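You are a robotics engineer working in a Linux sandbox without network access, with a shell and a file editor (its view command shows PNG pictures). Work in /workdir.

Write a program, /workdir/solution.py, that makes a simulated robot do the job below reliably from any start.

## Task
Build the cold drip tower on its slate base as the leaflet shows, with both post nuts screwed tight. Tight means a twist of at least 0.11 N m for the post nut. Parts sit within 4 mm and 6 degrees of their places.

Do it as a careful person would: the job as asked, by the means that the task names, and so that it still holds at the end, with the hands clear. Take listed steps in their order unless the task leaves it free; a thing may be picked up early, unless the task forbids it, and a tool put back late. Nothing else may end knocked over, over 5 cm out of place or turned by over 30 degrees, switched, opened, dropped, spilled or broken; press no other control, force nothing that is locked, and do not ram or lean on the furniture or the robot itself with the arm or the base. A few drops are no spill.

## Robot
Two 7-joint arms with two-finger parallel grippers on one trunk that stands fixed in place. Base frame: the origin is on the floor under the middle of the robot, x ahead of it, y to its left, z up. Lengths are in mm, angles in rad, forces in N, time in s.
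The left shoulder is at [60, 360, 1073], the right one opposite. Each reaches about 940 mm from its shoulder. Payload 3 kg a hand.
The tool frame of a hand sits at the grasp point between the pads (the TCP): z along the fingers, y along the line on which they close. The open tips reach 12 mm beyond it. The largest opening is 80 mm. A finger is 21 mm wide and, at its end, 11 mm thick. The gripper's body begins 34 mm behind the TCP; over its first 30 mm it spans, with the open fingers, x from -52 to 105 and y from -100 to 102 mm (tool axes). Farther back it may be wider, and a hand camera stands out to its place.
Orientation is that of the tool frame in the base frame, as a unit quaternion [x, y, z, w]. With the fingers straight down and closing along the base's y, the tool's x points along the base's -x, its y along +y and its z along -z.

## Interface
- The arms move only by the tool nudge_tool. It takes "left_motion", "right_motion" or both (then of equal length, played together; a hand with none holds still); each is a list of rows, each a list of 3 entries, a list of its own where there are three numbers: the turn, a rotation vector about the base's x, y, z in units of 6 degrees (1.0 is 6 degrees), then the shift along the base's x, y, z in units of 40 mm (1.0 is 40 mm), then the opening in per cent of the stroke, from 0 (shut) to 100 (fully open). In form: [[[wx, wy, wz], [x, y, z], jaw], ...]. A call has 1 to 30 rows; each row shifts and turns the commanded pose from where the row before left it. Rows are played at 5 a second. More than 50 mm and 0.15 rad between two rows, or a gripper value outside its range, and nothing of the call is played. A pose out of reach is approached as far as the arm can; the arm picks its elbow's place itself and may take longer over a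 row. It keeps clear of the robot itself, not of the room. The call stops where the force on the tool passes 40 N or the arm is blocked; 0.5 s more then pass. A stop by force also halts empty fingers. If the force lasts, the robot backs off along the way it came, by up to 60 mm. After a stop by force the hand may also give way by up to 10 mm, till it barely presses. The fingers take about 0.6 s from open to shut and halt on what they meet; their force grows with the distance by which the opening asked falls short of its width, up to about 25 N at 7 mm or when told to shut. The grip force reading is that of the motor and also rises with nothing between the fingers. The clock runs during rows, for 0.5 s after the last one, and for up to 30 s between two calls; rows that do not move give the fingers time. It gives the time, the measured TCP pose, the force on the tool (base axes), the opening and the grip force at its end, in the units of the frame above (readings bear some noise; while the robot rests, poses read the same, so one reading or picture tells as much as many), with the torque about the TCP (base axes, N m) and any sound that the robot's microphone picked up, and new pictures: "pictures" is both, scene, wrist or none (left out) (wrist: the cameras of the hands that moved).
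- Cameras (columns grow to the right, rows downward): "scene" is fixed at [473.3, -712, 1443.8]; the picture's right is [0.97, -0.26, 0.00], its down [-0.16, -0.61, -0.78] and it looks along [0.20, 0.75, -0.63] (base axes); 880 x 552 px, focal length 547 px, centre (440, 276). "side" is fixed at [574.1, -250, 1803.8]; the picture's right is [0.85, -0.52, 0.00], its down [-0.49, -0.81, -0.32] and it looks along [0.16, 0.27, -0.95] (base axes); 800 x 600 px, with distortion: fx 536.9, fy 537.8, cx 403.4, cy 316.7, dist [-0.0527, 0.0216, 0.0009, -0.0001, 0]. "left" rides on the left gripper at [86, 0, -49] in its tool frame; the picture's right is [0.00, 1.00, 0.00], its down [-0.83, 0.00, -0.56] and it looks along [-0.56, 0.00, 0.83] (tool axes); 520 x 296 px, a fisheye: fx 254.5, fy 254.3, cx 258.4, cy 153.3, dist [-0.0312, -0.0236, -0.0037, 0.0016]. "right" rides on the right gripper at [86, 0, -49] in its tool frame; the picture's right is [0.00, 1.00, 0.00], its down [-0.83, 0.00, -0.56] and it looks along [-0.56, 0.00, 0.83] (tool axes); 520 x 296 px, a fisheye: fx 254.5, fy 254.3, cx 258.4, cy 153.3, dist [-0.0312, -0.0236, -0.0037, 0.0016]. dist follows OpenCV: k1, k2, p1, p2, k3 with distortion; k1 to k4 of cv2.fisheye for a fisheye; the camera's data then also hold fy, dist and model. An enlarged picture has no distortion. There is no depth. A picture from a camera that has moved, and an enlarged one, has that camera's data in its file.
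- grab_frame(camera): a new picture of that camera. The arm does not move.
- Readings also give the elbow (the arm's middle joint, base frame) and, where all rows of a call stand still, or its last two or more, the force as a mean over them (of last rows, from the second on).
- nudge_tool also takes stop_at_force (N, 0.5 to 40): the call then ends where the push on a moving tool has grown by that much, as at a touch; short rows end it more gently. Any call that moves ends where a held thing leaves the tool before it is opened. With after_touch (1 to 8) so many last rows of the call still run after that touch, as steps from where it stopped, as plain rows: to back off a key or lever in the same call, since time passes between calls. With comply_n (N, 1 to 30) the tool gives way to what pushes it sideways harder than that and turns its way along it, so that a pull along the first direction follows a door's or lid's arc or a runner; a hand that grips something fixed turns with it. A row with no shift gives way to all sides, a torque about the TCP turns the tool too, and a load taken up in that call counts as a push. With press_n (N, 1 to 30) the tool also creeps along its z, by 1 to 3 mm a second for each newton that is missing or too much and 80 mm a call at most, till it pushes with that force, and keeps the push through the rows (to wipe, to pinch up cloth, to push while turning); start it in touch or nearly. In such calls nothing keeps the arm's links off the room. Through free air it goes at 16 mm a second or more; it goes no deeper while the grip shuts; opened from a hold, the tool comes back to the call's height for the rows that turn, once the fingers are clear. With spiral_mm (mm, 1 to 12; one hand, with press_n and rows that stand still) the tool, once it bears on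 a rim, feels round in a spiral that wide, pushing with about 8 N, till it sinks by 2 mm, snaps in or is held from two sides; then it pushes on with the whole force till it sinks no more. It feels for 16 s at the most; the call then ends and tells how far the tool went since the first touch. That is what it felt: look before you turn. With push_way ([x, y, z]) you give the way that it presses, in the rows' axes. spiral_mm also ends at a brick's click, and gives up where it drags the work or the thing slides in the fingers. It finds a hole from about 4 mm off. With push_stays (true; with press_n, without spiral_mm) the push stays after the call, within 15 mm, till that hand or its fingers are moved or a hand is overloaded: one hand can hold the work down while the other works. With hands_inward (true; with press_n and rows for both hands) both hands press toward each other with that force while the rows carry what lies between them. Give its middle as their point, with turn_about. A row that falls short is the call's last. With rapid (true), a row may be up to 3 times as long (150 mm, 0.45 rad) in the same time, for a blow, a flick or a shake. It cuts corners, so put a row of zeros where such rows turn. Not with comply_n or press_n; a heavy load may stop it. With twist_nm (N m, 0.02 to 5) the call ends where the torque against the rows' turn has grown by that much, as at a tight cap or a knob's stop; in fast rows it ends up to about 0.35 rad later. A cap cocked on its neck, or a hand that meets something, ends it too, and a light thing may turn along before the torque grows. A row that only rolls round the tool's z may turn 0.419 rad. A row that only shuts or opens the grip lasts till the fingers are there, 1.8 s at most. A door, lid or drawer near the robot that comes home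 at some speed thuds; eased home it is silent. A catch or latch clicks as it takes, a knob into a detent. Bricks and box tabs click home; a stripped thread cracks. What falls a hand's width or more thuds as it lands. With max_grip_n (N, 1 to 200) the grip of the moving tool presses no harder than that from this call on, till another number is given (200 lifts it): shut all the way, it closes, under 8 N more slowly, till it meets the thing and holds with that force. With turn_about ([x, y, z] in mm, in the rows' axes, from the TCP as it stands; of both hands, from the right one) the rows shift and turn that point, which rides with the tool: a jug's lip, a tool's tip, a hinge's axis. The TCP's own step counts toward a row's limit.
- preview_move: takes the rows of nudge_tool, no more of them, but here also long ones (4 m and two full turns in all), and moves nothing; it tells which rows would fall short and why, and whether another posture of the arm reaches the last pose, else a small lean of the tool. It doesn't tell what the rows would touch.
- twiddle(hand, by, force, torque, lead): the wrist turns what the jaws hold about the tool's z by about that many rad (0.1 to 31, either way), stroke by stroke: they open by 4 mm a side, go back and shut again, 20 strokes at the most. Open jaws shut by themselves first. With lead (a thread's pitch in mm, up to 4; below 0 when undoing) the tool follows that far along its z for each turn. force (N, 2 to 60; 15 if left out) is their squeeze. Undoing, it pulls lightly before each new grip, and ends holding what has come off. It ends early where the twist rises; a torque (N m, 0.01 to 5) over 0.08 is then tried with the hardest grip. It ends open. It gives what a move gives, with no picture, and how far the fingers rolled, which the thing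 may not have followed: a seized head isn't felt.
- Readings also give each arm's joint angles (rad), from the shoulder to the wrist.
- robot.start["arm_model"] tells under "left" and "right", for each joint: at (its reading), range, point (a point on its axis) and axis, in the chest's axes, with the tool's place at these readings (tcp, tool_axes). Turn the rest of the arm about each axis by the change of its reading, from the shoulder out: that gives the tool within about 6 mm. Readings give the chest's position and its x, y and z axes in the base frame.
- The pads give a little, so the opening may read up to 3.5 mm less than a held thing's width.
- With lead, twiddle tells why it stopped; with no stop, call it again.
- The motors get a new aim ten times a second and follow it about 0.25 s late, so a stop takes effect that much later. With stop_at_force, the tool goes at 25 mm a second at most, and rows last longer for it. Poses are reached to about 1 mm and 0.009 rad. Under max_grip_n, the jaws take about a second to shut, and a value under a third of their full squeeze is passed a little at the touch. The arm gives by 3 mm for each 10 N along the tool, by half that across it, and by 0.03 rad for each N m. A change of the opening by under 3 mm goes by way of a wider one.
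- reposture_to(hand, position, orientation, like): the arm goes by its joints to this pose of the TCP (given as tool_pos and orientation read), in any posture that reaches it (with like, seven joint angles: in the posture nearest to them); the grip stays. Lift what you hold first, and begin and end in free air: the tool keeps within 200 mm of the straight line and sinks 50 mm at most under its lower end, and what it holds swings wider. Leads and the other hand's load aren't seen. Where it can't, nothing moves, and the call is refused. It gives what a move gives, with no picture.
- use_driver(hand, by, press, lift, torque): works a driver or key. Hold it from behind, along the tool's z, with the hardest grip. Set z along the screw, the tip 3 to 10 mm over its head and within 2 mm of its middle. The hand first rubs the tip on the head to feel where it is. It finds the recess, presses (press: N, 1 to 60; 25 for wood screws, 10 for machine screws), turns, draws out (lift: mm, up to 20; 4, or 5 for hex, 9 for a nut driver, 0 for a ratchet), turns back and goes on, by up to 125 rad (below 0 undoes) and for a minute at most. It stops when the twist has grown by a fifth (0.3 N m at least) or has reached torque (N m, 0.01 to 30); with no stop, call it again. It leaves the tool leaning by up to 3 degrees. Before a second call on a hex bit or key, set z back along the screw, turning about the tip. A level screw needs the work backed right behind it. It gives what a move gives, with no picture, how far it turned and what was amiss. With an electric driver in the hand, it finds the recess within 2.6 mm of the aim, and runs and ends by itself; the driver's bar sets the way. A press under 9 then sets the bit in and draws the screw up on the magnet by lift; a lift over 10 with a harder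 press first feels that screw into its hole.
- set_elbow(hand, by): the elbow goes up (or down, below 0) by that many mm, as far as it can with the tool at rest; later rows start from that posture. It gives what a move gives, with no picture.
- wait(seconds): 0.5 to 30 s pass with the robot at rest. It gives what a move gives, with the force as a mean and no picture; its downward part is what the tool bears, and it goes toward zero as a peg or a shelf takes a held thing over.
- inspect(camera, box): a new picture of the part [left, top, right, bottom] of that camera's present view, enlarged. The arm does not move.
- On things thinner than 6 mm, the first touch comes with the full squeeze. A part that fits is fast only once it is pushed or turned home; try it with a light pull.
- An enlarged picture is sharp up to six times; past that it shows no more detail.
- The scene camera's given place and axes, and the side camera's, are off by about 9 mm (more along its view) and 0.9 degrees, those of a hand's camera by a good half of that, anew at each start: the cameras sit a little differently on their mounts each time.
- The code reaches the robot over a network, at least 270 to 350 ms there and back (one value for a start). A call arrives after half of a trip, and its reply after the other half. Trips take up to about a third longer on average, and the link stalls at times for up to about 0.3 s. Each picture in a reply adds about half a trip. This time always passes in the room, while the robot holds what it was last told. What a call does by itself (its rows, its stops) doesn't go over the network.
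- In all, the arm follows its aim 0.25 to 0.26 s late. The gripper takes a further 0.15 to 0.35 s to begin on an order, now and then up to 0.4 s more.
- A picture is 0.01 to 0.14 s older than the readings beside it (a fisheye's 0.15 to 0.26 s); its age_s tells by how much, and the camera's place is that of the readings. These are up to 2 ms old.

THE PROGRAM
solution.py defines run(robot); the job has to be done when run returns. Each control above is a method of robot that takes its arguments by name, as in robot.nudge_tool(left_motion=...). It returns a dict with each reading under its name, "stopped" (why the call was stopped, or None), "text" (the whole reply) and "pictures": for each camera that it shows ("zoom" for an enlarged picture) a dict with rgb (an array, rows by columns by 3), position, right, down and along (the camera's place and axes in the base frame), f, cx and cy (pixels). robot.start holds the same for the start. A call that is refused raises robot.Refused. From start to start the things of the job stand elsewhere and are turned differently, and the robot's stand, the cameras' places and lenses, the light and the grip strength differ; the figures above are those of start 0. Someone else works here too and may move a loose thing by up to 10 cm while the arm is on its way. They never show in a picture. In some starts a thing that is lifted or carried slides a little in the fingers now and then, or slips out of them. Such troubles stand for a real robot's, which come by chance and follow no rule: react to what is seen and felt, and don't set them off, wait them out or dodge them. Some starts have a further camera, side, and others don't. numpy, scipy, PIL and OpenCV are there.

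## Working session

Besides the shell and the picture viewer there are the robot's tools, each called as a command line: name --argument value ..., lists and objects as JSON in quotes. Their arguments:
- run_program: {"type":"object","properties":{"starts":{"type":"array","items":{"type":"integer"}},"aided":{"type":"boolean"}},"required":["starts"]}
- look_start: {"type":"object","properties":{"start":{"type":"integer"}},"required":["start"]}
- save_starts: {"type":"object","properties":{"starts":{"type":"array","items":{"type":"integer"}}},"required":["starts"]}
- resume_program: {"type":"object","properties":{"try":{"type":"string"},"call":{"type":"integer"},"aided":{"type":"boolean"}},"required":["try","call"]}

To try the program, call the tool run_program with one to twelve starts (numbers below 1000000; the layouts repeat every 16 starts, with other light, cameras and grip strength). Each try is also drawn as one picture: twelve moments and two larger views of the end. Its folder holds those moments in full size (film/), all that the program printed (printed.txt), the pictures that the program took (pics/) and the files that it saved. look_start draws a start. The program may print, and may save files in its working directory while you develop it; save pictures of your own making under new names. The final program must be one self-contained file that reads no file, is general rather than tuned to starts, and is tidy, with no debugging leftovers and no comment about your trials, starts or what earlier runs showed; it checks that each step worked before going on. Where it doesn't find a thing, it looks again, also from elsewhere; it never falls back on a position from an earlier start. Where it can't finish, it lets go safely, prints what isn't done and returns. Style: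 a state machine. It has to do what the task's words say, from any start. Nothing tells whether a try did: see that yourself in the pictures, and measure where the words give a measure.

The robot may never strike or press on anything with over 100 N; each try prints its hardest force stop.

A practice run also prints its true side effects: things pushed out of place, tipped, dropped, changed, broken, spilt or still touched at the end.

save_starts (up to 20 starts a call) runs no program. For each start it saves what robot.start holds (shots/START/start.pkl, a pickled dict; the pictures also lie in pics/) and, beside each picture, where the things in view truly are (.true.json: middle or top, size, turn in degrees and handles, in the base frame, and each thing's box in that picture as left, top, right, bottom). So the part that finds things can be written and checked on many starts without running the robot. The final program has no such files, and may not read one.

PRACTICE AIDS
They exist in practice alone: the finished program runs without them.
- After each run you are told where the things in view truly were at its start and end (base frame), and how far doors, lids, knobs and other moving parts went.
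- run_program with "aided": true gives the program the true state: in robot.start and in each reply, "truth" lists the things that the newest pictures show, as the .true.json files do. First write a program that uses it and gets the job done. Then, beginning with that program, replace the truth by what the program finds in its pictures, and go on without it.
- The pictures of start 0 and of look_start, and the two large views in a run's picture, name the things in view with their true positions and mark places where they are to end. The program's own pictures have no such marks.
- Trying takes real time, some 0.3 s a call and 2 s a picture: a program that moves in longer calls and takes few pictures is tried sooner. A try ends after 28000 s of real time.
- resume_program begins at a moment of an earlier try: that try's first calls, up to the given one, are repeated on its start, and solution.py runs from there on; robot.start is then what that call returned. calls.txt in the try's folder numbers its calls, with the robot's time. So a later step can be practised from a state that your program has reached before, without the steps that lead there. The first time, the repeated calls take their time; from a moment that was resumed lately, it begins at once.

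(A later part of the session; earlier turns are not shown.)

```bash
cd /workdir && ls -la . src dev && wc -l src/*
```

```text
.:
total 80
drwxr-xr-x  8 agent agent  4096 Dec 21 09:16 .
drwxr-xr-x 22 root  root   4096 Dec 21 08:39 ..
drwxr-xr-x  2 agent agent  4096 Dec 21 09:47 dev
drwxr-xr-x  2 agent agent  4096 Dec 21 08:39 pics
drwxr-xr-x 26 agent agent  4096 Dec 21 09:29 runs
drwxr-xr-x 18 agent agent  4096 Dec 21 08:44 shots
-rw-r--r--  1 agent agent 43323 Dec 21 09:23 solution.py
drwxr-xr-x  2 agent agent  4096 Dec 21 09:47 src
drwxr-xr-x  3 agent agent  4096 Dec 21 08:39 start0

dev:
total 125420
drwxr-xr-x 2 agent agent    4096 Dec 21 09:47 .
drwxr-xr-x 8 agent agent    4096 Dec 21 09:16 ..
-rw-r--r-- 1 agent agent     267 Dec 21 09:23 build.py
-rw-r--r-- 1 agent agent    1828 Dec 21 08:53 cal.py
-rw-r--r-- 1 agent agent     545 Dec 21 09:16 cal2.py
-rw-r--r-- 1 agent agent    4105 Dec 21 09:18 cal3.py
-rw-r--r-- 1 agent agent    1087 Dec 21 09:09 e1.py
-rw-r--r-- 1 agent agent    1780 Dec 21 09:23 e2.py
-rw-r--r-- 1 agent agent    1037 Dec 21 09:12 hand.py
-rw-r--r-- 1 agent agent     659 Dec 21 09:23 hooks.py
-rw-r--r-- 1 agent agent    3825 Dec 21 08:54 lib0.py
-rw-r--r-- 1 agent agent 2218286 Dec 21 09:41 m.png
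-rw-r--r-- 1 agent agent     984 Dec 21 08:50 mont.py
-rw-r--r-- 1 agent agent    1087 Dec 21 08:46 ov.py
-rw-r--r-- 1 agent agent 2670922 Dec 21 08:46 ov0.png
-rw-r--r-- 1 agent agent 2632635 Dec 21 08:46 ov1.png
-rw-r--r-- 1 agent agent 2575714 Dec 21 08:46 ov2.png
-rw-r--r-- 1 agent agent 2794472 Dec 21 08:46 ov3.png
-rw-r--r-- 1 agent agent    2096 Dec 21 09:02 shelf.py
-rw-r--r-- 1 agent agent    1328 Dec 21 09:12 side.py
-rw-r--r-- 1 agent agent 7058711 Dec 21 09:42 surv0.pkl
-rw-r--r-- 1 agent agent 7326664 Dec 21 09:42 surv1.pkl
-rw-r--r-- 1 agent agent 7177112 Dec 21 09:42 surv10.pkl
-rw-r--r-- 1 agent agent 6963507 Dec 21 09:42 surv11.pkl
-rw-r--r-- 1 agent agent 7388566 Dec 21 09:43 surv12.pkl
-rw-r--r-- 1 agent agent 7288324 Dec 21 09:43 surv13.pkl
-rw-r--r-- 1 agent agent 7145910 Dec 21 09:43 surv14.pkl
-rw-r--r-- 1 agent agent 7358786 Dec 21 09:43 surv15.pkl
-rw-r--r-- 1 agent agent 7054497 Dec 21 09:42 surv2.pkl
-rw-r--r-- 1 agent agent 7057768 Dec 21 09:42 surv3.pkl
-rw-r--r-- 1 agent agent 7319735 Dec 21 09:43 surv4.pkl
-rw-r--r-- 1 agent agent 7207193 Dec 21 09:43 surv5.pkl
-rw-r--r-- 1 agent agent 6744048 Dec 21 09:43 surv6.pkl
-rw-r--r-- 1 agent agent 7422686 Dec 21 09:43 surv7.pkl
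-rw-r--r-- 1 agent agent 7342607 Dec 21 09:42 surv8.pkl
-rw-r--r-- 1 agent agent 7531945 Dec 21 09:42 surv9.pkl
-rw-r--r-- 1 agent agent    1246 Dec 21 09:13 sw.py
-rw-r--r-- 1 agent agent     843 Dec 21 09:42 t_cal.py
-rw-r--r-- 1 agent agent    1301 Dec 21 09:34 t_col.py
-rw-r--r-- 1 agent agent    1314 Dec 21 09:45 t_dim.py
-rw-r--r-- 1 agent agent    1039 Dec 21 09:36 t_find.py
-rw-r--r-- 1 agent agent     768 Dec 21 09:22 t_fk.py
-rw-r--r-- 1 agent agent    1605 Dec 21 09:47 t_plan.py
-rw-r--r-- 1 agent agent     611 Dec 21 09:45 t_x.py
-rw-r--r-- 1 agent agent    1838 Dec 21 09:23 vis.py

src:
total 76
drwxr-xr-x 2 agent agent  4096 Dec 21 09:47 .
drwxr-xr-x 8 agent agent  4096 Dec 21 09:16 ..
-rw-r--r-- 1 agent agent  2937 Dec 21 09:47 10_head.py
-rw-r--r-- 1 agent agent  7965 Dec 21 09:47 20_shapes.py
-rw-r--r-- 1 agent agent  3500 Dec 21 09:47 30_parts.py
-rw-r--r-- 1 agent agent 14028 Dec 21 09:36 40_vision.py
-rw-r--r-- 1 agent agent 10013 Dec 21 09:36 50_room.py
-rw-r--r-- 1 agent agent  4337 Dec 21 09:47 55_search.py
-rw-r--r-- 1 agent agent  6412 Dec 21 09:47 60_arm.py
-rw-r--r-- 1 agent agent  5216 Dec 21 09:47 70_plan.py
  105 src/10_head.py
  170 src/20_shapes.py
   65 src/30_parts.py
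  275 src/40_vision.py
  189 src/50_room.py
   81 src/55_search.py
  135 src/60_arm.py
  118 src/70_plan.py
 1138 total
```

```bash
cd /workdir && cat src/10_head.py src/20_shapes.py src/30_parts.py
```

```text
"""Builds the cold drip tower of the leaflet with two arms and their hand cameras.

The parts are found by fitting their outlines to enlarged pictures of the hand cameras. Each is
then fetched along a path that is checked against a model of the room, measured once more in the
fingers, lowered into its seat by feel, and checked by its height and by a picture.
Lengths are in mm, angles in rad, forces in N; poses are 4 x 4 matrices in the base frame.
"""
import itertools
from dataclasses import dataclass
from functools import cached_property

import cv2
import numpy as np
from scipy.optimize import least_squares
from scipy.sparse.csgraph import dijkstra
from scipy.spatial.transform import Rotation

# ------------------------------------------------------------------------------------- geometry

UP = np.array([0.0, 0.0, 1.0])
DOWNWARD = np.diag([-1.0, 1.0, -1.0])
DEG = np.pi / 180


def norm(v):
    return np.linalg.norm(v, axis=-1)


def unit(v):
    return v / (norm(v)[..., None] + 1e-12)


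def dot(a, b):
    return np.sum(a * b, axis=-1)


def across(v, axis):
    """The part of v that is square to a unit axis."""
    return v - dot(v, axis)[..., None] * axis


def wrap(angle):
    return (angle + np.pi) % (2 * np.pi) - np.pi


def turn(vector):
    vector = np.asarray(vector, float)
    return Rotation.from_rotvec(vector.reshape(-1, 3)).as_matrix().reshape(vector.shape + (3,))


def turn_vector(rotation):
    return Rotation.from_matrix(rotation).as_rotvec()


def turn_between(a, b):
    """The least rotation that takes the unit vector a to b."""
    axis = np.cross(a, b)
    return turn(unit(axis) * np.arctan2(norm(axis), dot(a, b))[..., None])


def frame(position=(0, 0, 0), rotation=np.eye(3)):
    position, rotation = np.asarray(position, float), np.asarray(rotation, float)
    pose = np.zeros(np.broadcast_shapes(position.shape[:-1], rotation.shape[:-2]) + (4, 4))
    pose[..., :3, :3], pose[..., :3, 3], pose[..., 3, 3] = rotation, position, 1
    return pose


def inverse(pose):
    return np.linalg.inv(pose)


def apply(pose, points):
    """Points (n, 3) under one pose, or under each of many."""
    return points @ np.swapaxes(pose[..., :3, :3], -1, -2) + pose[..., None, :3, 3]


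def spot(pose, height=0.0):
    """The point at that height on the z axis of a pose."""
    return pose[..., :3, 3] + height * pose[..., :3, 2]


def shifted(pose, shift):
    return frame(spot(pose) + shift, pose[..., :3, :3])


def lean(pose):
    return np.arccos(np.clip(pose[..., 2, 2], -1, 1))


def heading(pose):
    return np.arctan2(pose[..., 1, 0], pose[..., 0, 0])


def grid(*axes):
    return np.array(list(itertools.product(*axes)), float)


def box_around(point, reach):
    return point + grid(*[[-r, r] for r in np.broadcast_to(reach, 3)])


def steps(reach, step):
    """Evenly spaced values from -reach to reach."""
    n = int(np.ceil(reach / step))
    return np.arange(-n, n + 1) * step


# --------------------------------------------------------------------------------------- shapes

class Turned:
    """A solid of revolution about z, given by its outline as (radius, height) corners."""

    CELL = 0.25

    def __init__(self, outline, clear=False, unseen=()):
        self.outline = np.array(outline, float)
        self.radius, self.height = self.outline.max(axis=0)
        self.clear = clear
        self.rims = np.array([c for c in outline if c[0] > 0 and c not in unseen], float)
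        sides = [(a, b) for a, b in zip(outline, outline[1:])
                 if b[1] - a[1] > 2 * abs(b[0] - a[0]) and min(a[0], b[0]) > 0]
        self.sides = np.array(sides, float).reshape(-1, 2, 2)
        size = (int(self.height / self.CELL) + 3, int(self.radius / self.CELL) + 3)
        self.solid = np.zeros(size, np.uint8)
        corners = np.round((self.outline / self.CELL + [-0.5, 0.5]) * 16).astype(np.int32)
        cv2.fillPoly(self.solid, [corners], 1, shift=4)
        axis_side = cv2.copyMakeBorder(self.solid, 0, 0, 2, 0, cv2.BORDER_REPLICATE)
        self.solid = cv2.erode(axis_side, np.ones((3, 3)))[:, 2:].astype(bool)
        self.solid[[0, -1]] = self.solid[:, -1] = False
        self.drums = self._drums()

    def _drums(self):
        """A stack of cylinders (radius, bottom, top) that holds the solid."""
        drums = []
        for a, b in zip(self.outline, self.outline[1:]):
            radius = max(a[0], b[0])
            if b[1] <= a[1]:
                continue
            if drums and abs(drums[-1][0] - radius) < 1 and drums[-1][2] == a[1]:
                drums[-1] = (max(radius, drums[-1][0]), drums[-1][1], b[1])
            else:
                drums.append((radius, a[1], b[1]))
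        return drums

    def holds(self, points):
        radius = np.hypot(points[..., 0], points[..., 1]) / self.CELL
        row = np.clip(points[..., 2] / self.CELL + 1, 0, self.solid.shape[0] - 1)
        return self.solid[row.astype(int), np.minimum(radius, self.solid.shape[1] - 1).astype(int)]

    def distance(self, points):
        radius, least = np.hypot(points[..., 0], points[..., 1]), np.inf
        for r, bottom, top in self.drums:
            out, over = radius - r, np.abs(points[..., 2] - (bottom + top) / 2) - (top - bottom) / 2
            gap = np.hypot(np.maximum(out, 0), np.maximum(over, 0))
            least = np.minimum(least, gap + np.minimum(np.maximum(out, over), 0))
        return least

    def edges(self, eye, spacing):
        """Points and directions of the rims, and of the sides as they stand out against an eye."""
        lines = [circle(0, 0, z, r, spacing) for r, z in self.rims]
        away = np.hypot(eye[0], eye[1])
        for (r0, z0), (r1, z1) in self.sides:
            if away > 1.2 * max(r0, r1):
                for sign in (-1, 1):
                    angle = np.arctan2(eye[1], eye[0]) + sign * np.arccos(r0 / away)
                    way = np.array([np.cos(angle), np.sin(angle), 0])
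                    lines.append(segment(way * r0 + UP * z0, way * r1 + UP * z1, spacing))
        return tuple(np.concatenate(part) for part in zip(*lines))

    @cached_property
    def marks(self):
        """A few points, spread through the solid, at which to judge its colour."""
        heights, radii = np.nonzero(self.solid)
        bulk = np.cumsum(radii + 1.0)
        chosen = np.searchsorted(bulk, (np.arange(14) + 0.5) / 14 * bulk[-1])
        angle, radii = 2.4 * np.arange(14), 0.9 * radii[chosen]
        return self.CELL * np.column_stack([radii * np.cos(angle), radii * np.sin(angle), heights[chosen]])

    def hull(self, border):
        """Points that enclose the solid with a border."""
        return np.vstack([circle(0, 0, z, self.radius + border, 10)[0] for z in (-border, self.height + border)])

    def depth(self, up):
        """How far the solid reaches below its middle when up, in its own frame, points upward."""
        return np.max(self.outline[:, 0] * np.hypot(up[0], up[1]) - (self.outline[:, 1] - self.height / 2) * up[2])

    def leans(self):
        """The angles from upright at which the solid can rest on a table."""
        hull = cv2.convexHull(np.vstack([self.outline, self.outline * [-1, 1]]).astype(np.float32))[:, 0]
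        sides = np.roll(hull, -1, axis=0) - hull
        return np.unique(np.abs(np.arctan2(sides[:, 1], sides[:, 0]))[norm(sides) > 9.5].round(2))

    @cached_property
    def balls(self):
        """Spheres (x, y, z, radius) that stand for the solid while it is carried."""
        balls = []
        for r, bottom, top in self.drums:
            size = min(r, 8.0) if r > 14 else r
            inset = min(0.7 * size, (top - bottom) / 2)
            count = 1 if size == r else 12
            for z in np.linspace(bottom + inset, top - inset, int((top - bottom) / 12) + 1):
                for angle in np.arange(count) * 2 * np.pi / count:
                    balls.append([(r - size) * np.cos(angle), (r - size) * np.sin(angle), z, size])
        return np.array(balls)


class Slab:
    """A block, long along x, with round holes (x, radius) and raised rims (radius, height)."""

    clear = False

    def __init__(self, length, width, height, holes, rims=()):
        self.half = np.array([length, width, height]) / 2
        self.height, self.radius = height, np.hypot(length, width) / 2
        self.holes, self.rims = holes, rims
        x, y, z = self.half
        self.balls = grid(np.linspace(5 - x, x - 5, 15), [5 - y, 0, y - 5], [z], [z + 1])
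        self.marks = grid(np.linspace(8 - x, x - 8, 6), [8 - y, y - 8], [height])

    def distance(self, points):
        out = np.abs(points - UP * self.half[2]) - self.half
        return norm(np.maximum(out, 0)) + np.minimum(out.max(axis=-1), 0)

    def holds(self, points):
        inside = self.distance(points) < -0.25
        for x, r in self.holes:
            inside &= np.hypot(points[..., 0] - x, points[..., 1]) > r + 0.25
        return inside

    def edges(self, eye, spacing):
        corners = self.half * [[1, 1, 2], [1, -1, 2], [-1, -1, 2], [-1, 1, 2]]
        lines = [segment(a * level, b * level, 2 * spacing)
                 for a, b in zip(corners, np.roll(corners, 1, axis=0))
                 for level in ([1, 1, 1], [1, 1, 0])[:1 if self.rims else 2]]
        lines += [circle(x, 0, self.height, r, spacing / 2) for x, r in self.holes]
        lines += [circle(0, 0, z, r, spacing) for r, z in self.rims]
        return tuple(np.concatenate(part) for part in zip(*lines))

    def hull(self, border):
        return box_around(UP * self.half[2], self.half + border)

    def depth(self, up):
        return self.half @ np.abs(up)

    def leans(self):
        return [0.0]


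def circle(x, y, z, radius, spacing):
    count = max(8, int(2 * np.pi * radius / spacing))
    angle = np.arange(count) * 2 * np.pi / count
    way = np.stack([np.cos(angle), np.sin(angle), 0 * angle], axis=1)
    return np.array([x, y, z]) + radius * way, np.cross(UP, way)


def segment(a, b, spacing):
    count = max(1, int(norm(b - a) / spacing))
    share = (np.arange(count)[:, None] + 0.5) / count
    return a + share * (b - a), np.tile(unit(b - a), (count, 1))


def in_the_way(shape, points, eye):
    """Whether the shape, in its own frame, lies between each of the points and the eye."""
    way = unit(eye - points)
    middle = UP * shape.height / 2
    reach = np.hypot(shape.radius, shape.height / 2)
    nearest = dot(middle - points, way)
    half = np.sqrt(np.maximum(reach ** 2 - dot(points - middle, points - middle) + nearest ** 2, 0))
    start, end = np.maximum(nearest - half, 0.4), np.minimum(nearest + half, norm(eye - points))
    some = end > start
    share = np.linspace(0, 1, 44) ** 1.7
    along = start[some, None] + share * (end - start)[some, None]
    hidden = np.zeros(len(points), bool)
    hidden[some] = shape.holds(points[some, None] + along[..., None] * way[some, None]).any(axis=1)
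    return hidden


# ---------------------------------------------------------------------------------------- parts

POST_X = 74.0
SHAPES = {
    "base": Slab(200, 110, 30, [(-POST_X, 4.5), (POST_X, 4.5)], [(33.5, 36.2), (31.3, 36.2)]),
    "shelf": Slab(184, 56, 10, [(-POST_X, 4.5), (POST_X, 4.5), (0, 19)]),
    "dark post": Turned([(0, 0), (2.3, 0), (3.8, 3), (3.8, 23), (11, 23), (11, 143), (3.8, 143),
                         (3.8, 163), (2.3, 166), (0, 166)], unseen=[(3.8, 3), (3.8, 163)]),
    "pale post": Turned([(0, 0), (11, 0), (11, 120), (4, 120), (4, 140.5), (3, 142), (0, 142)],
                        unseen=[(4, 140.5)]),
    "carafe": Turned([(0, 0), (29, 0), (29, 78), (26.5, 78), (26.5, 3), (0, 3)], clear=True),
    "funnel": Turned([(5, 0), (23.7, 0), (25.7, 2), (25.7, 7), (29, 7), (29, 17), (24, 17), (5, 2)]),
    "glass": Turned([(0, 0), (6, 0), (18, 10), (18, 20), (25, 20), (25, 70), (22.5, 70), (22.5, 23),
                     (0, 23)], clear=True, unseen=[(6, 0), (18, 10), (18, 20)]),
    "basket": Turned([(0, 0), (19.7, 0), (21.7, 2), (21.7, 38), (26, 38), (26, 48), (19, 48), (19, 20),
                      (0, 20)], unseen=[(19, 20), (19.7, 0), (21.7, 38)]),
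    "spreader": Turned([(0, 0), (16, 0), (18, 2), (18, 7), (26, 7), (26, 10), (7, 10), (7, 22), (0, 22)]),
    "nut": Turned([(0, 0), (10, 0), (10, 6), (13.3, 6), (13.3, 16), (10.5, 20), (0, 20)]),
    "tank": Turned([(0, 0), (6, 0), (18.5, 10), (18.5, 20), (29, 20), (29, 90), (26.5, 90), (26.5, 24),
                    (0, 24)], clear=True, unseen=[(6, 0), (18.5, 10), (18.5, 20)]),
    "lid": Turned([(3.5, 0), (23.7, 0), (25.7, 2), (25.7, 7), (29, 7), (29, 18), (7, 18), (3.5, 13)]),
    "needle": Turned([(0, 0), (0.8, 0), (2.8, 6), (2.8, 88), (8.7, 88), (8.7, 101), (8, 102), (0, 102)],
                     unseen=[(0.8, 0), (2.8, 6), (8.7, 101)]),
    "ring": Turned([(18.7, 0), (24.8, 0), (24.8, 20.3), (18.7, 20.3)], unseen=[(18.7, 0)]),
    "post stand": Turned([(4.5, 0), (13.5, 0), (13.5, 22), (4.5, 22)]),
    "needle stand": Turned([(3.7, 0), (11.4, 0), (11.4, 40), (3.7, 40)]),
    "needle in its stand": Turned([(0, 0), (11.4, 0), (11.4, 40), (2.8, 40), (2.8, 88), (8.7, 88),
                                   (8.7, 101), (8, 102), (0, 102)], unseen=[(8.7, 101)]),
}
STANDS = {"dark post": "post stand", "needle": "needle stand", "glass": "ring", "tank": "ring"}
RAISED = {"shelf": 10.0}

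# Lightness, redness and blueness against the mat, and how much the lightness may vary.
TINTS = {
    "dark post": (-1.3, 0.37, -0.3, 0.35), "pale post": (-0.35, 0.1, -0.23, 0.3),
    "shelf": (-1.0, 0.34, -0.26, 0.3), "carafe": (-0.75, 0.28, -0.3, 0.4),
    "funnel": (-0.1, 0.0, 0.0, 0.2), "basket": (-0.7, 0.0, 0.0, 0.5),
    "spreader": (-0.7, 0.48, -0.44, 0.7), "nut": (-1.3, 0.0, 0.05, 0.4),
    "tank": (-0.7, -0.33, 0.31, 0.45), "lid": (-1.05, 0.3, -0.21, 0.3),
    "needle": (-0.55, 0.22, -0.5, 0.55), "needle in its stand": (-0.55, 0.2, -0.38, 0.5),
    "ring": (-0.55, 0.2, -0.3, 0.4),
}


@dataclass(eq=False)
class Thing:
    kind: str
    pose: np.ndarray

    @property
    def shape(self):
        return SHAPES[self.kind]

    @property
    def middle(self):
        return spot(self.pose, self.shape.height / 2)

    def distance(self, points):
        return self.shape.distance((points - spot(self.pose)) @ self.pose[:3, :3])

    def hides(self, points, eye):
        local = apply(inverse(self.pose), np.vstack([points, eye]))
        return in_the_way(self.shape, local[:-1], local[-1])
```

```bash
cd /workdir && cat src/40_vision.py src/55_search.py
```

```text
# --------------------------------------------------------------------------------------- vision

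class View:
    """An enlarged picture of a hand camera, with the pose of the hand that took it."""

    DIRECTIONS = 8

    def __init__(self, picture, mount, tool, gap):
        self.rgb = picture["rgb"]
        self.size = np.array(self.rgb.shape[1::-1])
        self.focal = picture["f"]
        self.centre = np.array([picture["cx"], picture["cy"]]) - 0.5
        self.stated = camera_pose(picture)
        self.mount, self.tool, self.gap = mount, tool, gap
        self.tone = cv2.GaussianBlur(np.sqrt(self.rgb.astype(np.float32) + 6) * 16, (0, 0), 0.9)
        self._responses = {}

    @property
    def camera(self):
        return self.stated @ self.mount

    def project(self, points, camera=None):
        local = apply(inverse(self.camera if camera is None else camera), points)
        return self.focal * local[..., :2] / np.maximum(local[..., 2:], 1.0) + self.centre

    def scale(self, point):
        """Pixels to the mm at a point."""
        return self.focal / max(20.0, (point - spot(self.camera)) @ self.camera[:3, 2])

    def inside(self, pixels, border=3):
        return np.all((pixels > border) & (pixels < self.size - 1 - border), axis=-1)

    def behind_hand(self, points):
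        """Whether the hand's own body or fingers hide each of the points."""
        local = apply(inverse(self.tool), np.vstack([points, spot(self.camera)]))
        eye, way = local[-1], local[:-1] - local[-1]
        way = np.where(np.abs(way) < 1e-6, 1e-6, way)
        hidden, g = np.zeros(len(points), bool), self.gap / 2
        boxes = [((-32, -104, -120), (22, 104, -36))]
        for s in (-1, 1):
            boxes += [((-11.5, s * (g - 0.5), -12), (11.5, s * (g + 16), 13.5)),
                      ((-13, s * (g + 5), -40), (13, s * (g + 27), -8))]
        for a, b in boxes:
            near, far = (np.array(a) - eye) / way, (np.array(b) - eye) / way
            enter, leave = np.minimum(near, far).max(axis=1), np.maximum(near, far).min(axis=1)
            hidden |= (enter < leave) & (enter < 1) & (leave > 0)
        return hidden

    @cached_property
    def open(self):
        """The pixels that look past the hand, without the picture's border."""
        cells = grid(np.arange(0, self.size[1], 4), np.arange(0, self.size[0], 4))[:, ::-1] + 1.5
        rays = np.column_stack([(cells - self.centre) / self.focal, np.ones(len(cells))])
        free = ~self.behind_hand(apply(self.camera, 400 * rays)).reshape(-1, (self.size[0] + 3) // 4)
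        free = cv2.erode(free.astype(np.uint8), np.ones((3, 3)), borderValue=0)
        return cv2.resize(free, tuple(self.size), interpolation=cv2.INTER_NEAREST) > 0

    def sample(self, image, pixels):
        flat = pixels.reshape(-1, pixels.shape[-2], 2).astype(np.float32)
        values = cv2.remap(image, flat[..., 0], flat[..., 1], cv2.INTER_LINEAR,
                           borderMode=cv2.BORDER_REPLICATE)
        return values.reshape(pixels.shape[:-1] + image.shape[2:])

    @cached_property
    def slopes(self):
        """The products xx, xy and yy of the slopes of tone."""
        dx = cv2.Sobel(self.tone, cv2.CV_32F, 1, 0, scale=1 / 8)
        dy = cv2.Sobel(self.tone, cv2.CV_32F, 0, 1, scale=1 / 8)
        return [cv2.GaussianBlur(np.mean(a * b, axis=2), (0, 0), 0.8)
                for a, b in ((dx, dx), (dx, dy), (dy, dy))]

    @cached_property
    def faint(self):
        """The least slope of tone that counts as an edge in this picture."""
        return max(0.35, 2.5 * np.percentile(np.sqrt(self.slopes[0] + self.slopes[2]), 30))

    @cached_property
    def tints(self):
        """For each pixel its lightness, redness and blueness, as logarithms against the pale mat."""
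        colour = np.log(cv2.GaussianBlur(self.rgb, (0, 0), 1.5).astype(np.float32) + 4)
        some = colour[::4, ::4].reshape(-1, 3)
        colour -= np.median(some[some.min(axis=1) >= np.percentile(some.min(axis=1), 75)], axis=0)
        return colour @ np.array([[1 / 3, 1, 0], [1 / 3, -1, -1], [1 / 3, 0, 1]], np.float32)

    def likeness(self, kind, points):
        """How much the colour at each of many points is that of a kind, and whether it is shown."""
        pixels = np.clip(self.project(points) + 0.5, 0, self.size - 1).astype(int)
        shown = self.open[pixels[..., 1], pixels[..., 0]]
        if kind not in TINTS:
            return shown * 1.0, shown
        *tint, lightness_spread = TINTS[kind]
        miss = (self.tints[pixels[..., 1], pixels[..., 0]] - tint) / [lightness_spread, 0.11, 0.11]
        return shown / (1 + (dot(miss, miss) / 4) ** 2), shown

    def response(self, slack):
        """For each direction, how surely an edge that faces that way lies within slack pixels."""
        slack = int(round(slack))
        if slack not in self._responses:
            xx, xy, yy = self.slopes
            strength = np.sqrt(np.hypot(xx - yy, 2 * xy))
            facing = 0.5 * np.arctan2(2 * xy, xx - yy)
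            crest = strength / (cv2.dilate(strength, np.ones((3, 3))) + 1e-6)
            sure = strength ** 2 / (strength ** 2 + self.faint ** 2) * crest
            disc = cv2.getStructuringElement(cv2.MORPH_ELLIPSE, (2 * slack + 1,) * 2)
            layers = []
            for k in range(self.DIRECTIONS):
                fit = np.maximum(np.cos(2 * (facing - k * np.pi / self.DIRECTIONS)), 0) ** 2
                layer = cv2.dilate(sure * np.minimum(1.3 * fit, 1).astype(np.float32), disc)
                layer = cv2.GaussianBlur(layer, (0, 0), 0.5 + 0.4 * slack)
                layers.append((255 * layer).astype(np.uint8))
            self._responses[slack] = np.stack(layers)
        return self._responses[slack]


def camera_pose(picture):
    axes = np.array([picture["right"], picture["down"], picture["along"]], float).T
    return frame(picture["position"], Rotation.from_matrix(axes).as_matrix())


def outline(view, thing, others=(), pixels_apart=4.0, whole=False):
    """The edges of a thing that a view shows: points in its own frame, pixels and their normals.

    With whole, they include those that lie outside the picture or behind the hand.
    """
    eye = spot(view.camera)
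    own_eye = apply(inverse(thing.pose), eye[None])[0]
    points, ways = thing.shape.edges(own_eye, pixels_apart / view.scale(thing.middle))
    world = apply(thing.pose, points)
    keep = (world - eye) @ view.camera[:3, 2] > 15
    if not whole:
        keep &= view.inside(view.project(world))
        keep[keep] = ~view.behind_hand(world[keep])
    if not thing.shape.clear:
        keep[keep] = ~in_the_way(thing.shape, points[keep], own_eye)
    for other in others:
        if other is not thing and not other.shape.clear and keep.any():
            keep[keep] = ~other.hides(world[keep], eye)
    pixels = view.project(world[keep])
    along = unit(view.project(world[keep] + 0.1 * ways[keep] @ thing.pose[:3, :3].T) - pixels)
    return points[keep], pixels, along[:, ::-1] * [1, -1]


def edge_scores(view, thing, poses, slack, others=(), pixels_apart=9.0, whole=False):
    """The summed edge response of a thing at each of some nearby poses, and the points counted."""
    points, _, normals = outline(view, thing, others, pixels_apart, whole)
    facing = np.round(np.arctan2(normals[:, 1], normals[:, 0]) / np.pi * view.DIRECTIONS).astype(int)
    pixels = np.clip(view.project(apply(poses, points)) + 0.5, 0, view.size - 1).astype(int)
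    shown = view.open[pixels[..., 1], pixels[..., 0]] | (not whole)
    layers = view.response(slack * view.scale(thing.middle))
    values = layers[facing % view.DIRECTIONS, pixels[..., 1], pixels[..., 0]] * shown
    return values.sum(axis=1) / 255, shown.sum(axis=1)


def find_edges(view, pixels, normals, reach):
    """How far along each normal the likeliest edge lies, and how sure it is."""
    along = steps(reach + 2, 0.5)
    sideways = normals[:, None, ::-1] * [1, -1]
    line = pixels[:, None] + along[:, None] * normals[:, None]
    tone = sum(view.sample(view.tone, line + s * sideways) for s in (-1.2, 0, 1.2)) / 3
    slope = np.sqrt(np.mean((tone[:, 4:] - tone[:, :-4]) ** 2, axis=2)) / 2
    along, mid = along[3:-3], slope[:, 1:-1]
    crest = (mid >= slope[:, :-2]) & (mid > slope[:, 2:])
    worth = crest * np.sqrt(mid) * np.exp(-0.5 * (along / (0.7 * reach)) ** 2)
    rows, best = np.arange(len(pixels)), worth.argmax(axis=1)
    before, top, after = (slope[rows, best + k] for k in range(3))
    between = np.clip(0.25 * (before - after) / np.minimum(before - 2 * top + after, -1e-6), -0.3, 0.3)
    return along[best] + between, crest[rows, best] * top ** 2 / (top ** 2 + view.faint ** 2)


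def fit_edges(views, model, spread, reaches, others=()):
    """Adjusts parameters until outlines lie on the pictures' edges.

    model(parameters) gives a thing and a camera pose for each view; spread says how far from zero
    each parameter is expected to be. Returns the parameters and the share of the outline found.
    """
    values, share = np.zeros(len(spread)), 0.0
    for reach in reaches:
        matches = []
        for k, (view, (thing, camera)) in enumerate(zip(views, model(values))):
            as_seen = Thing(thing.kind, view.camera @ inverse(camera) @ thing.pose)
            points, pixels, normals = outline(view, as_seen, others)
            if len(points) > 8:
                window = max(1.5, reach * view.scale(as_seen.middle))
                offsets, sure = find_edges(view, pixels, normals, window)
                matches.append((k, points, pixels + offsets[:, None] * normals, normals, sure, window))
        if not matches:
            return values, 0.0

        def misses(values):
            state = model(values)
            return [dot(views[k].project(apply(state[k][0].pose, points), state[k][1]) - found, normals)
                    for k, points, found, normals, _, _ in matches]

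        for _ in range(3):
            weights = [np.sqrt(m[4] / (1 + (miss / max(0.6, 0.3 * m[5])) ** 2)) / 3
                       for m, miss in zip(matches, misses(values))]

            def cost(values):
                return np.concatenate([w * miss for w, miss in zip(weights, misses(values))]
                                      + [values / spread])

            now = cost(values)
            slope = np.stack([(cost(values + d) - now) / d.sum() for d in np.diag(spread) * 1e-3], axis=1)
            values = values - np.linalg.lstsq(slope, now, rcond=None)[0]
        share = np.mean(np.concatenate([m[4] * (np.abs(miss) < 1.3)
                                        for m, miss in zip(matches, misses(values))]))
    return values, share


def nudged(pose, pivot, axes, change):
    """A pose after a shift and a turn about a pivot, both given along axes; also for many."""
    rotation = turn(change[..., 3:] @ axes.T)
    position = pivot + change[..., :3] @ axes.T + rotation @ (spot(pose) - pivot)
    return frame(position, rotation @ pose[:3, :3])


def locate(views, thing, search, spread, others=(), pivot=None, axes=np.eye(3), step=1.0):
    """Finds a thing near its pose: first over a grid of changes, then by fitting its edges.

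    search and spread give, for three shifts and three turns, how far to look and how far the fit
    may stray. Returns the thing as found and the share of its outline that was seen.
    """
    pivot = thing.middle if pivot is None else pivot
    others = [other for other in others if other is not thing]
    lever = max(thing.shape.radius, thing.shape.height / 1.5)
    changes = grid(*[steps(reach, step if k < 3 else step / lever) for k, reach in enumerate(search)])
    poses = nudged(thing.pose, pivot, axes, changes)
    scores = sum(edge_scores(view, thing, poses, 0.4 * step, others)[0] for view in views)
    best = np.argmax(scores * (1 - 0.04 * norm(changes / (np.array(search) + 1e-6)) ** 2))
    start, pivot = poses[best], pivot + axes @ changes[best, :3]
    free = np.flatnonzero(spread)

    def model(values):
        change = np.zeros(6)
        change[free] = values
        moved = Thing(thing.kind, nudged(start, pivot, axes, change))
        return [(moved, view.camera) for view in views]

    reaches = np.geomspace(1.2 * step, 0.4, 3 + int(step))
    values, share = fit_edges(views, model, np.array(spread, float)[free], reaches, others)
    return model(values)[0][0], share


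def calibrate(views, base):
    """Finds the base's pose and how the cameras of the views truly sit; returns how well that fits."""
    mounts = list({id(view.mount): view.mount for view in views}.values())
    which = [[mount is view.mount for mount in mounts].index(True) for view in views]
    spread = np.array([12, 12, 4, 0.05] + [6, 6, 9, 0.012, 0.012, 0.012, 0.003] * len(mounts))

    def unpack(values):
        pose = frame(spot(base.pose) + values[:3], turn(values[3] * UP) @ base.pose[:3, :3])
        return pose, [frame(v[:3], turn(v[3:6]) / [1 + v[6], 1 + v[6], 1]) for v in values[4:].reshape(-1, 7)]

    def model(values):
        pose, errors = unpack(values + first)
        return [(Thing("base", pose), view.stated @ errors[k]) for view, k in zip(views, which)]

    marks = grid([-POST_X, 0, POST_X], [-30, 30], [base.shape.height])
    search, loose = [30, 30, 33, 0, 0, 0], [4, 4, 6, 0.02, 0.02, 0.02]
    seen = [view.project(apply(locate([view], base, search, loose, step=3)[0].pose, marks)) for view in views]

    def misses(values):
        return np.concatenate([(view.project(apply(thing.pose, marks), camera) - pixels).ravel() / 3
                               for view, (thing, camera), pixels in zip(views, model(values), seen)]
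                              + [values / spread])

    first = np.zeros(len(spread))
    first = least_squares(misses, first, x_scale=spread, loss="soft_l1").x
    values, share = fit_edges(views, model, spread, (2.0, 1.2, 0.8, 0.6))
    base.pose, errors = unpack(values + first)
    for mount, error in zip(mounts, errors):
        mount[:] = error
    return share


# --------------------------------------------------------------------------------------- search

def resting(kind, rotation, places, level):
    """Poses of a kind, turned so, with its middle over places and its lowest point at a level."""
    shape = SHAPES[kind]
    height = np.broadcast_to(level + shape.depth(rotation[2]), places.shape[:-1])
    middles = np.concatenate([places, height[..., None]], axis=-1)
    return frame(middles - rotation[:, 2] * shape.height / 2, rotation)


def attitudes(kind, upright):
    """Rotations in which a kind stands, or else in which it may lean or lie."""
    shape, lengthwise = SHAPES[kind], turn(90 * DEG * UP)
    if isinstance(shape, Slab):
        return [lengthwise] if upright else list(turn(np.outer(np.arange(0, 180, 4) * DEG, UP)))
    if upright:
        return [lengthwise]
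    lever, rotations = max(shape.height / 2, shape.radius / 2), []
    for angle in [20 * DEG] + [angle for angle in shape.leans() if angle > 0.1]:
        count = 1 + int(2 * np.pi * lever * abs(np.sin(angle)) / (3 + lever / 16))
        rotations += [turn(2 * np.pi * k / count * UP) @ turn([0, angle, 0]) for k in range(count)]
    return rotations


def sightings(views, kind, poses, slack):
    """How much of its outline and colour the views show for a kind at many equally turned poses."""
    sums, shape = np.zeros((4, len(poses))), SHAPES[kind]
    tiles = np.floor((spot(poses) - spot(poses).min(axis=0))[:, :2] / 112) @ [1000, 1]
    for tile in np.unique(tiles):
        some = tiles == tile
        there = Thing(kind, poses[some].mean(axis=0))
        for view in views:
            scale = view.scale(there.middle)
            if view.inside(view.project(there.middle[None]), -56 * scale)[0]:
                apart = scale * np.clip(max(shape.radius, shape.height / 3) / 3.5, 4, 10)
                sums[:2, some] += edge_scores(view, there, poses[some], slack, (), apart, True)
                sums[2:, some] += np.sum(view.likeness(kind, apply(poses[some], shape.marks)), axis=2)
    return sums[0] / (sums[1] + 15) * np.sqrt(sums[2] / (sums[3] + 1))


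def overlaps(thing, others):
    """Whether a thing would fill the same space as another that it can't stand in."""
    balls = apply(thing.pose, thing.shape.balls[:, :3])
    return any(np.min(other.distance(balls) - thing.shape.balls[:, 3]) < -7 for other in others
               if STANDS.get(thing.kind) != other.kind and STANDS.get(other.kind) != thing.kind)


def credit(views, thing, share):
    """How well the views bear out a thing of which that share of the outline was found."""
    like, shown = np.sum([view.likeness(thing.kind, apply(thing.pose, thing.shape.marks)) for view in views],
                         axis=(0, 2))
    return share * np.sqrt(like / (shown + 1))


def search(views, kind, room, places, others, upright=True, count=4):
    """The likeliest things of a kind over some places, best first, each with its credit."""
    if kind == "needle" and upright:
        stands = [other for other in others if other.kind != STANDS[kind]]
        return [(Thing(kind, thing.pose), worth)
                for thing, worth in search(views, "needle in its stand", room, places, stands)]
    guesses = []
    for rotation in attitudes(kind, upright):
        poses = resting(kind, rotation, places, room.level(places) + RAISED.get(kind, 0) * upright)
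        scores = sightings(views, kind, poses, 2.4 if upright else 3.0)
        for _ in range(25 if upright else 6):
            best = scores.argmax()
            guesses.append((scores[best], Thing(kind, poses[best])))
            scores[norm(places - places[best]) < 14] = 0
    guesses = [thing for score, thing in sorted(guesses, key=lambda guess: -guess[0])
               if score > 0.15 and not overlaps(thing, others)]
    found = []
    for guess in guesses[:count if upright else 3 * count]:
        showing = [view for view in views if view.inside(view.project(guess.middle[None]), 10)[0]]
        swing = 0.03 if upright else 0.2
        spread = [2, 2, 1 if upright else 4, swing, swing, swing]
        if showing:
            thing, share = locate(showing, guess, [3, 3, 0 if upright else 6, 0, 0, 0], spread, others, step=1.5)
            found.append((thing, credit(showing, thing, share)))
    return sorted(found, key=lambda pair: -pair[1])
```

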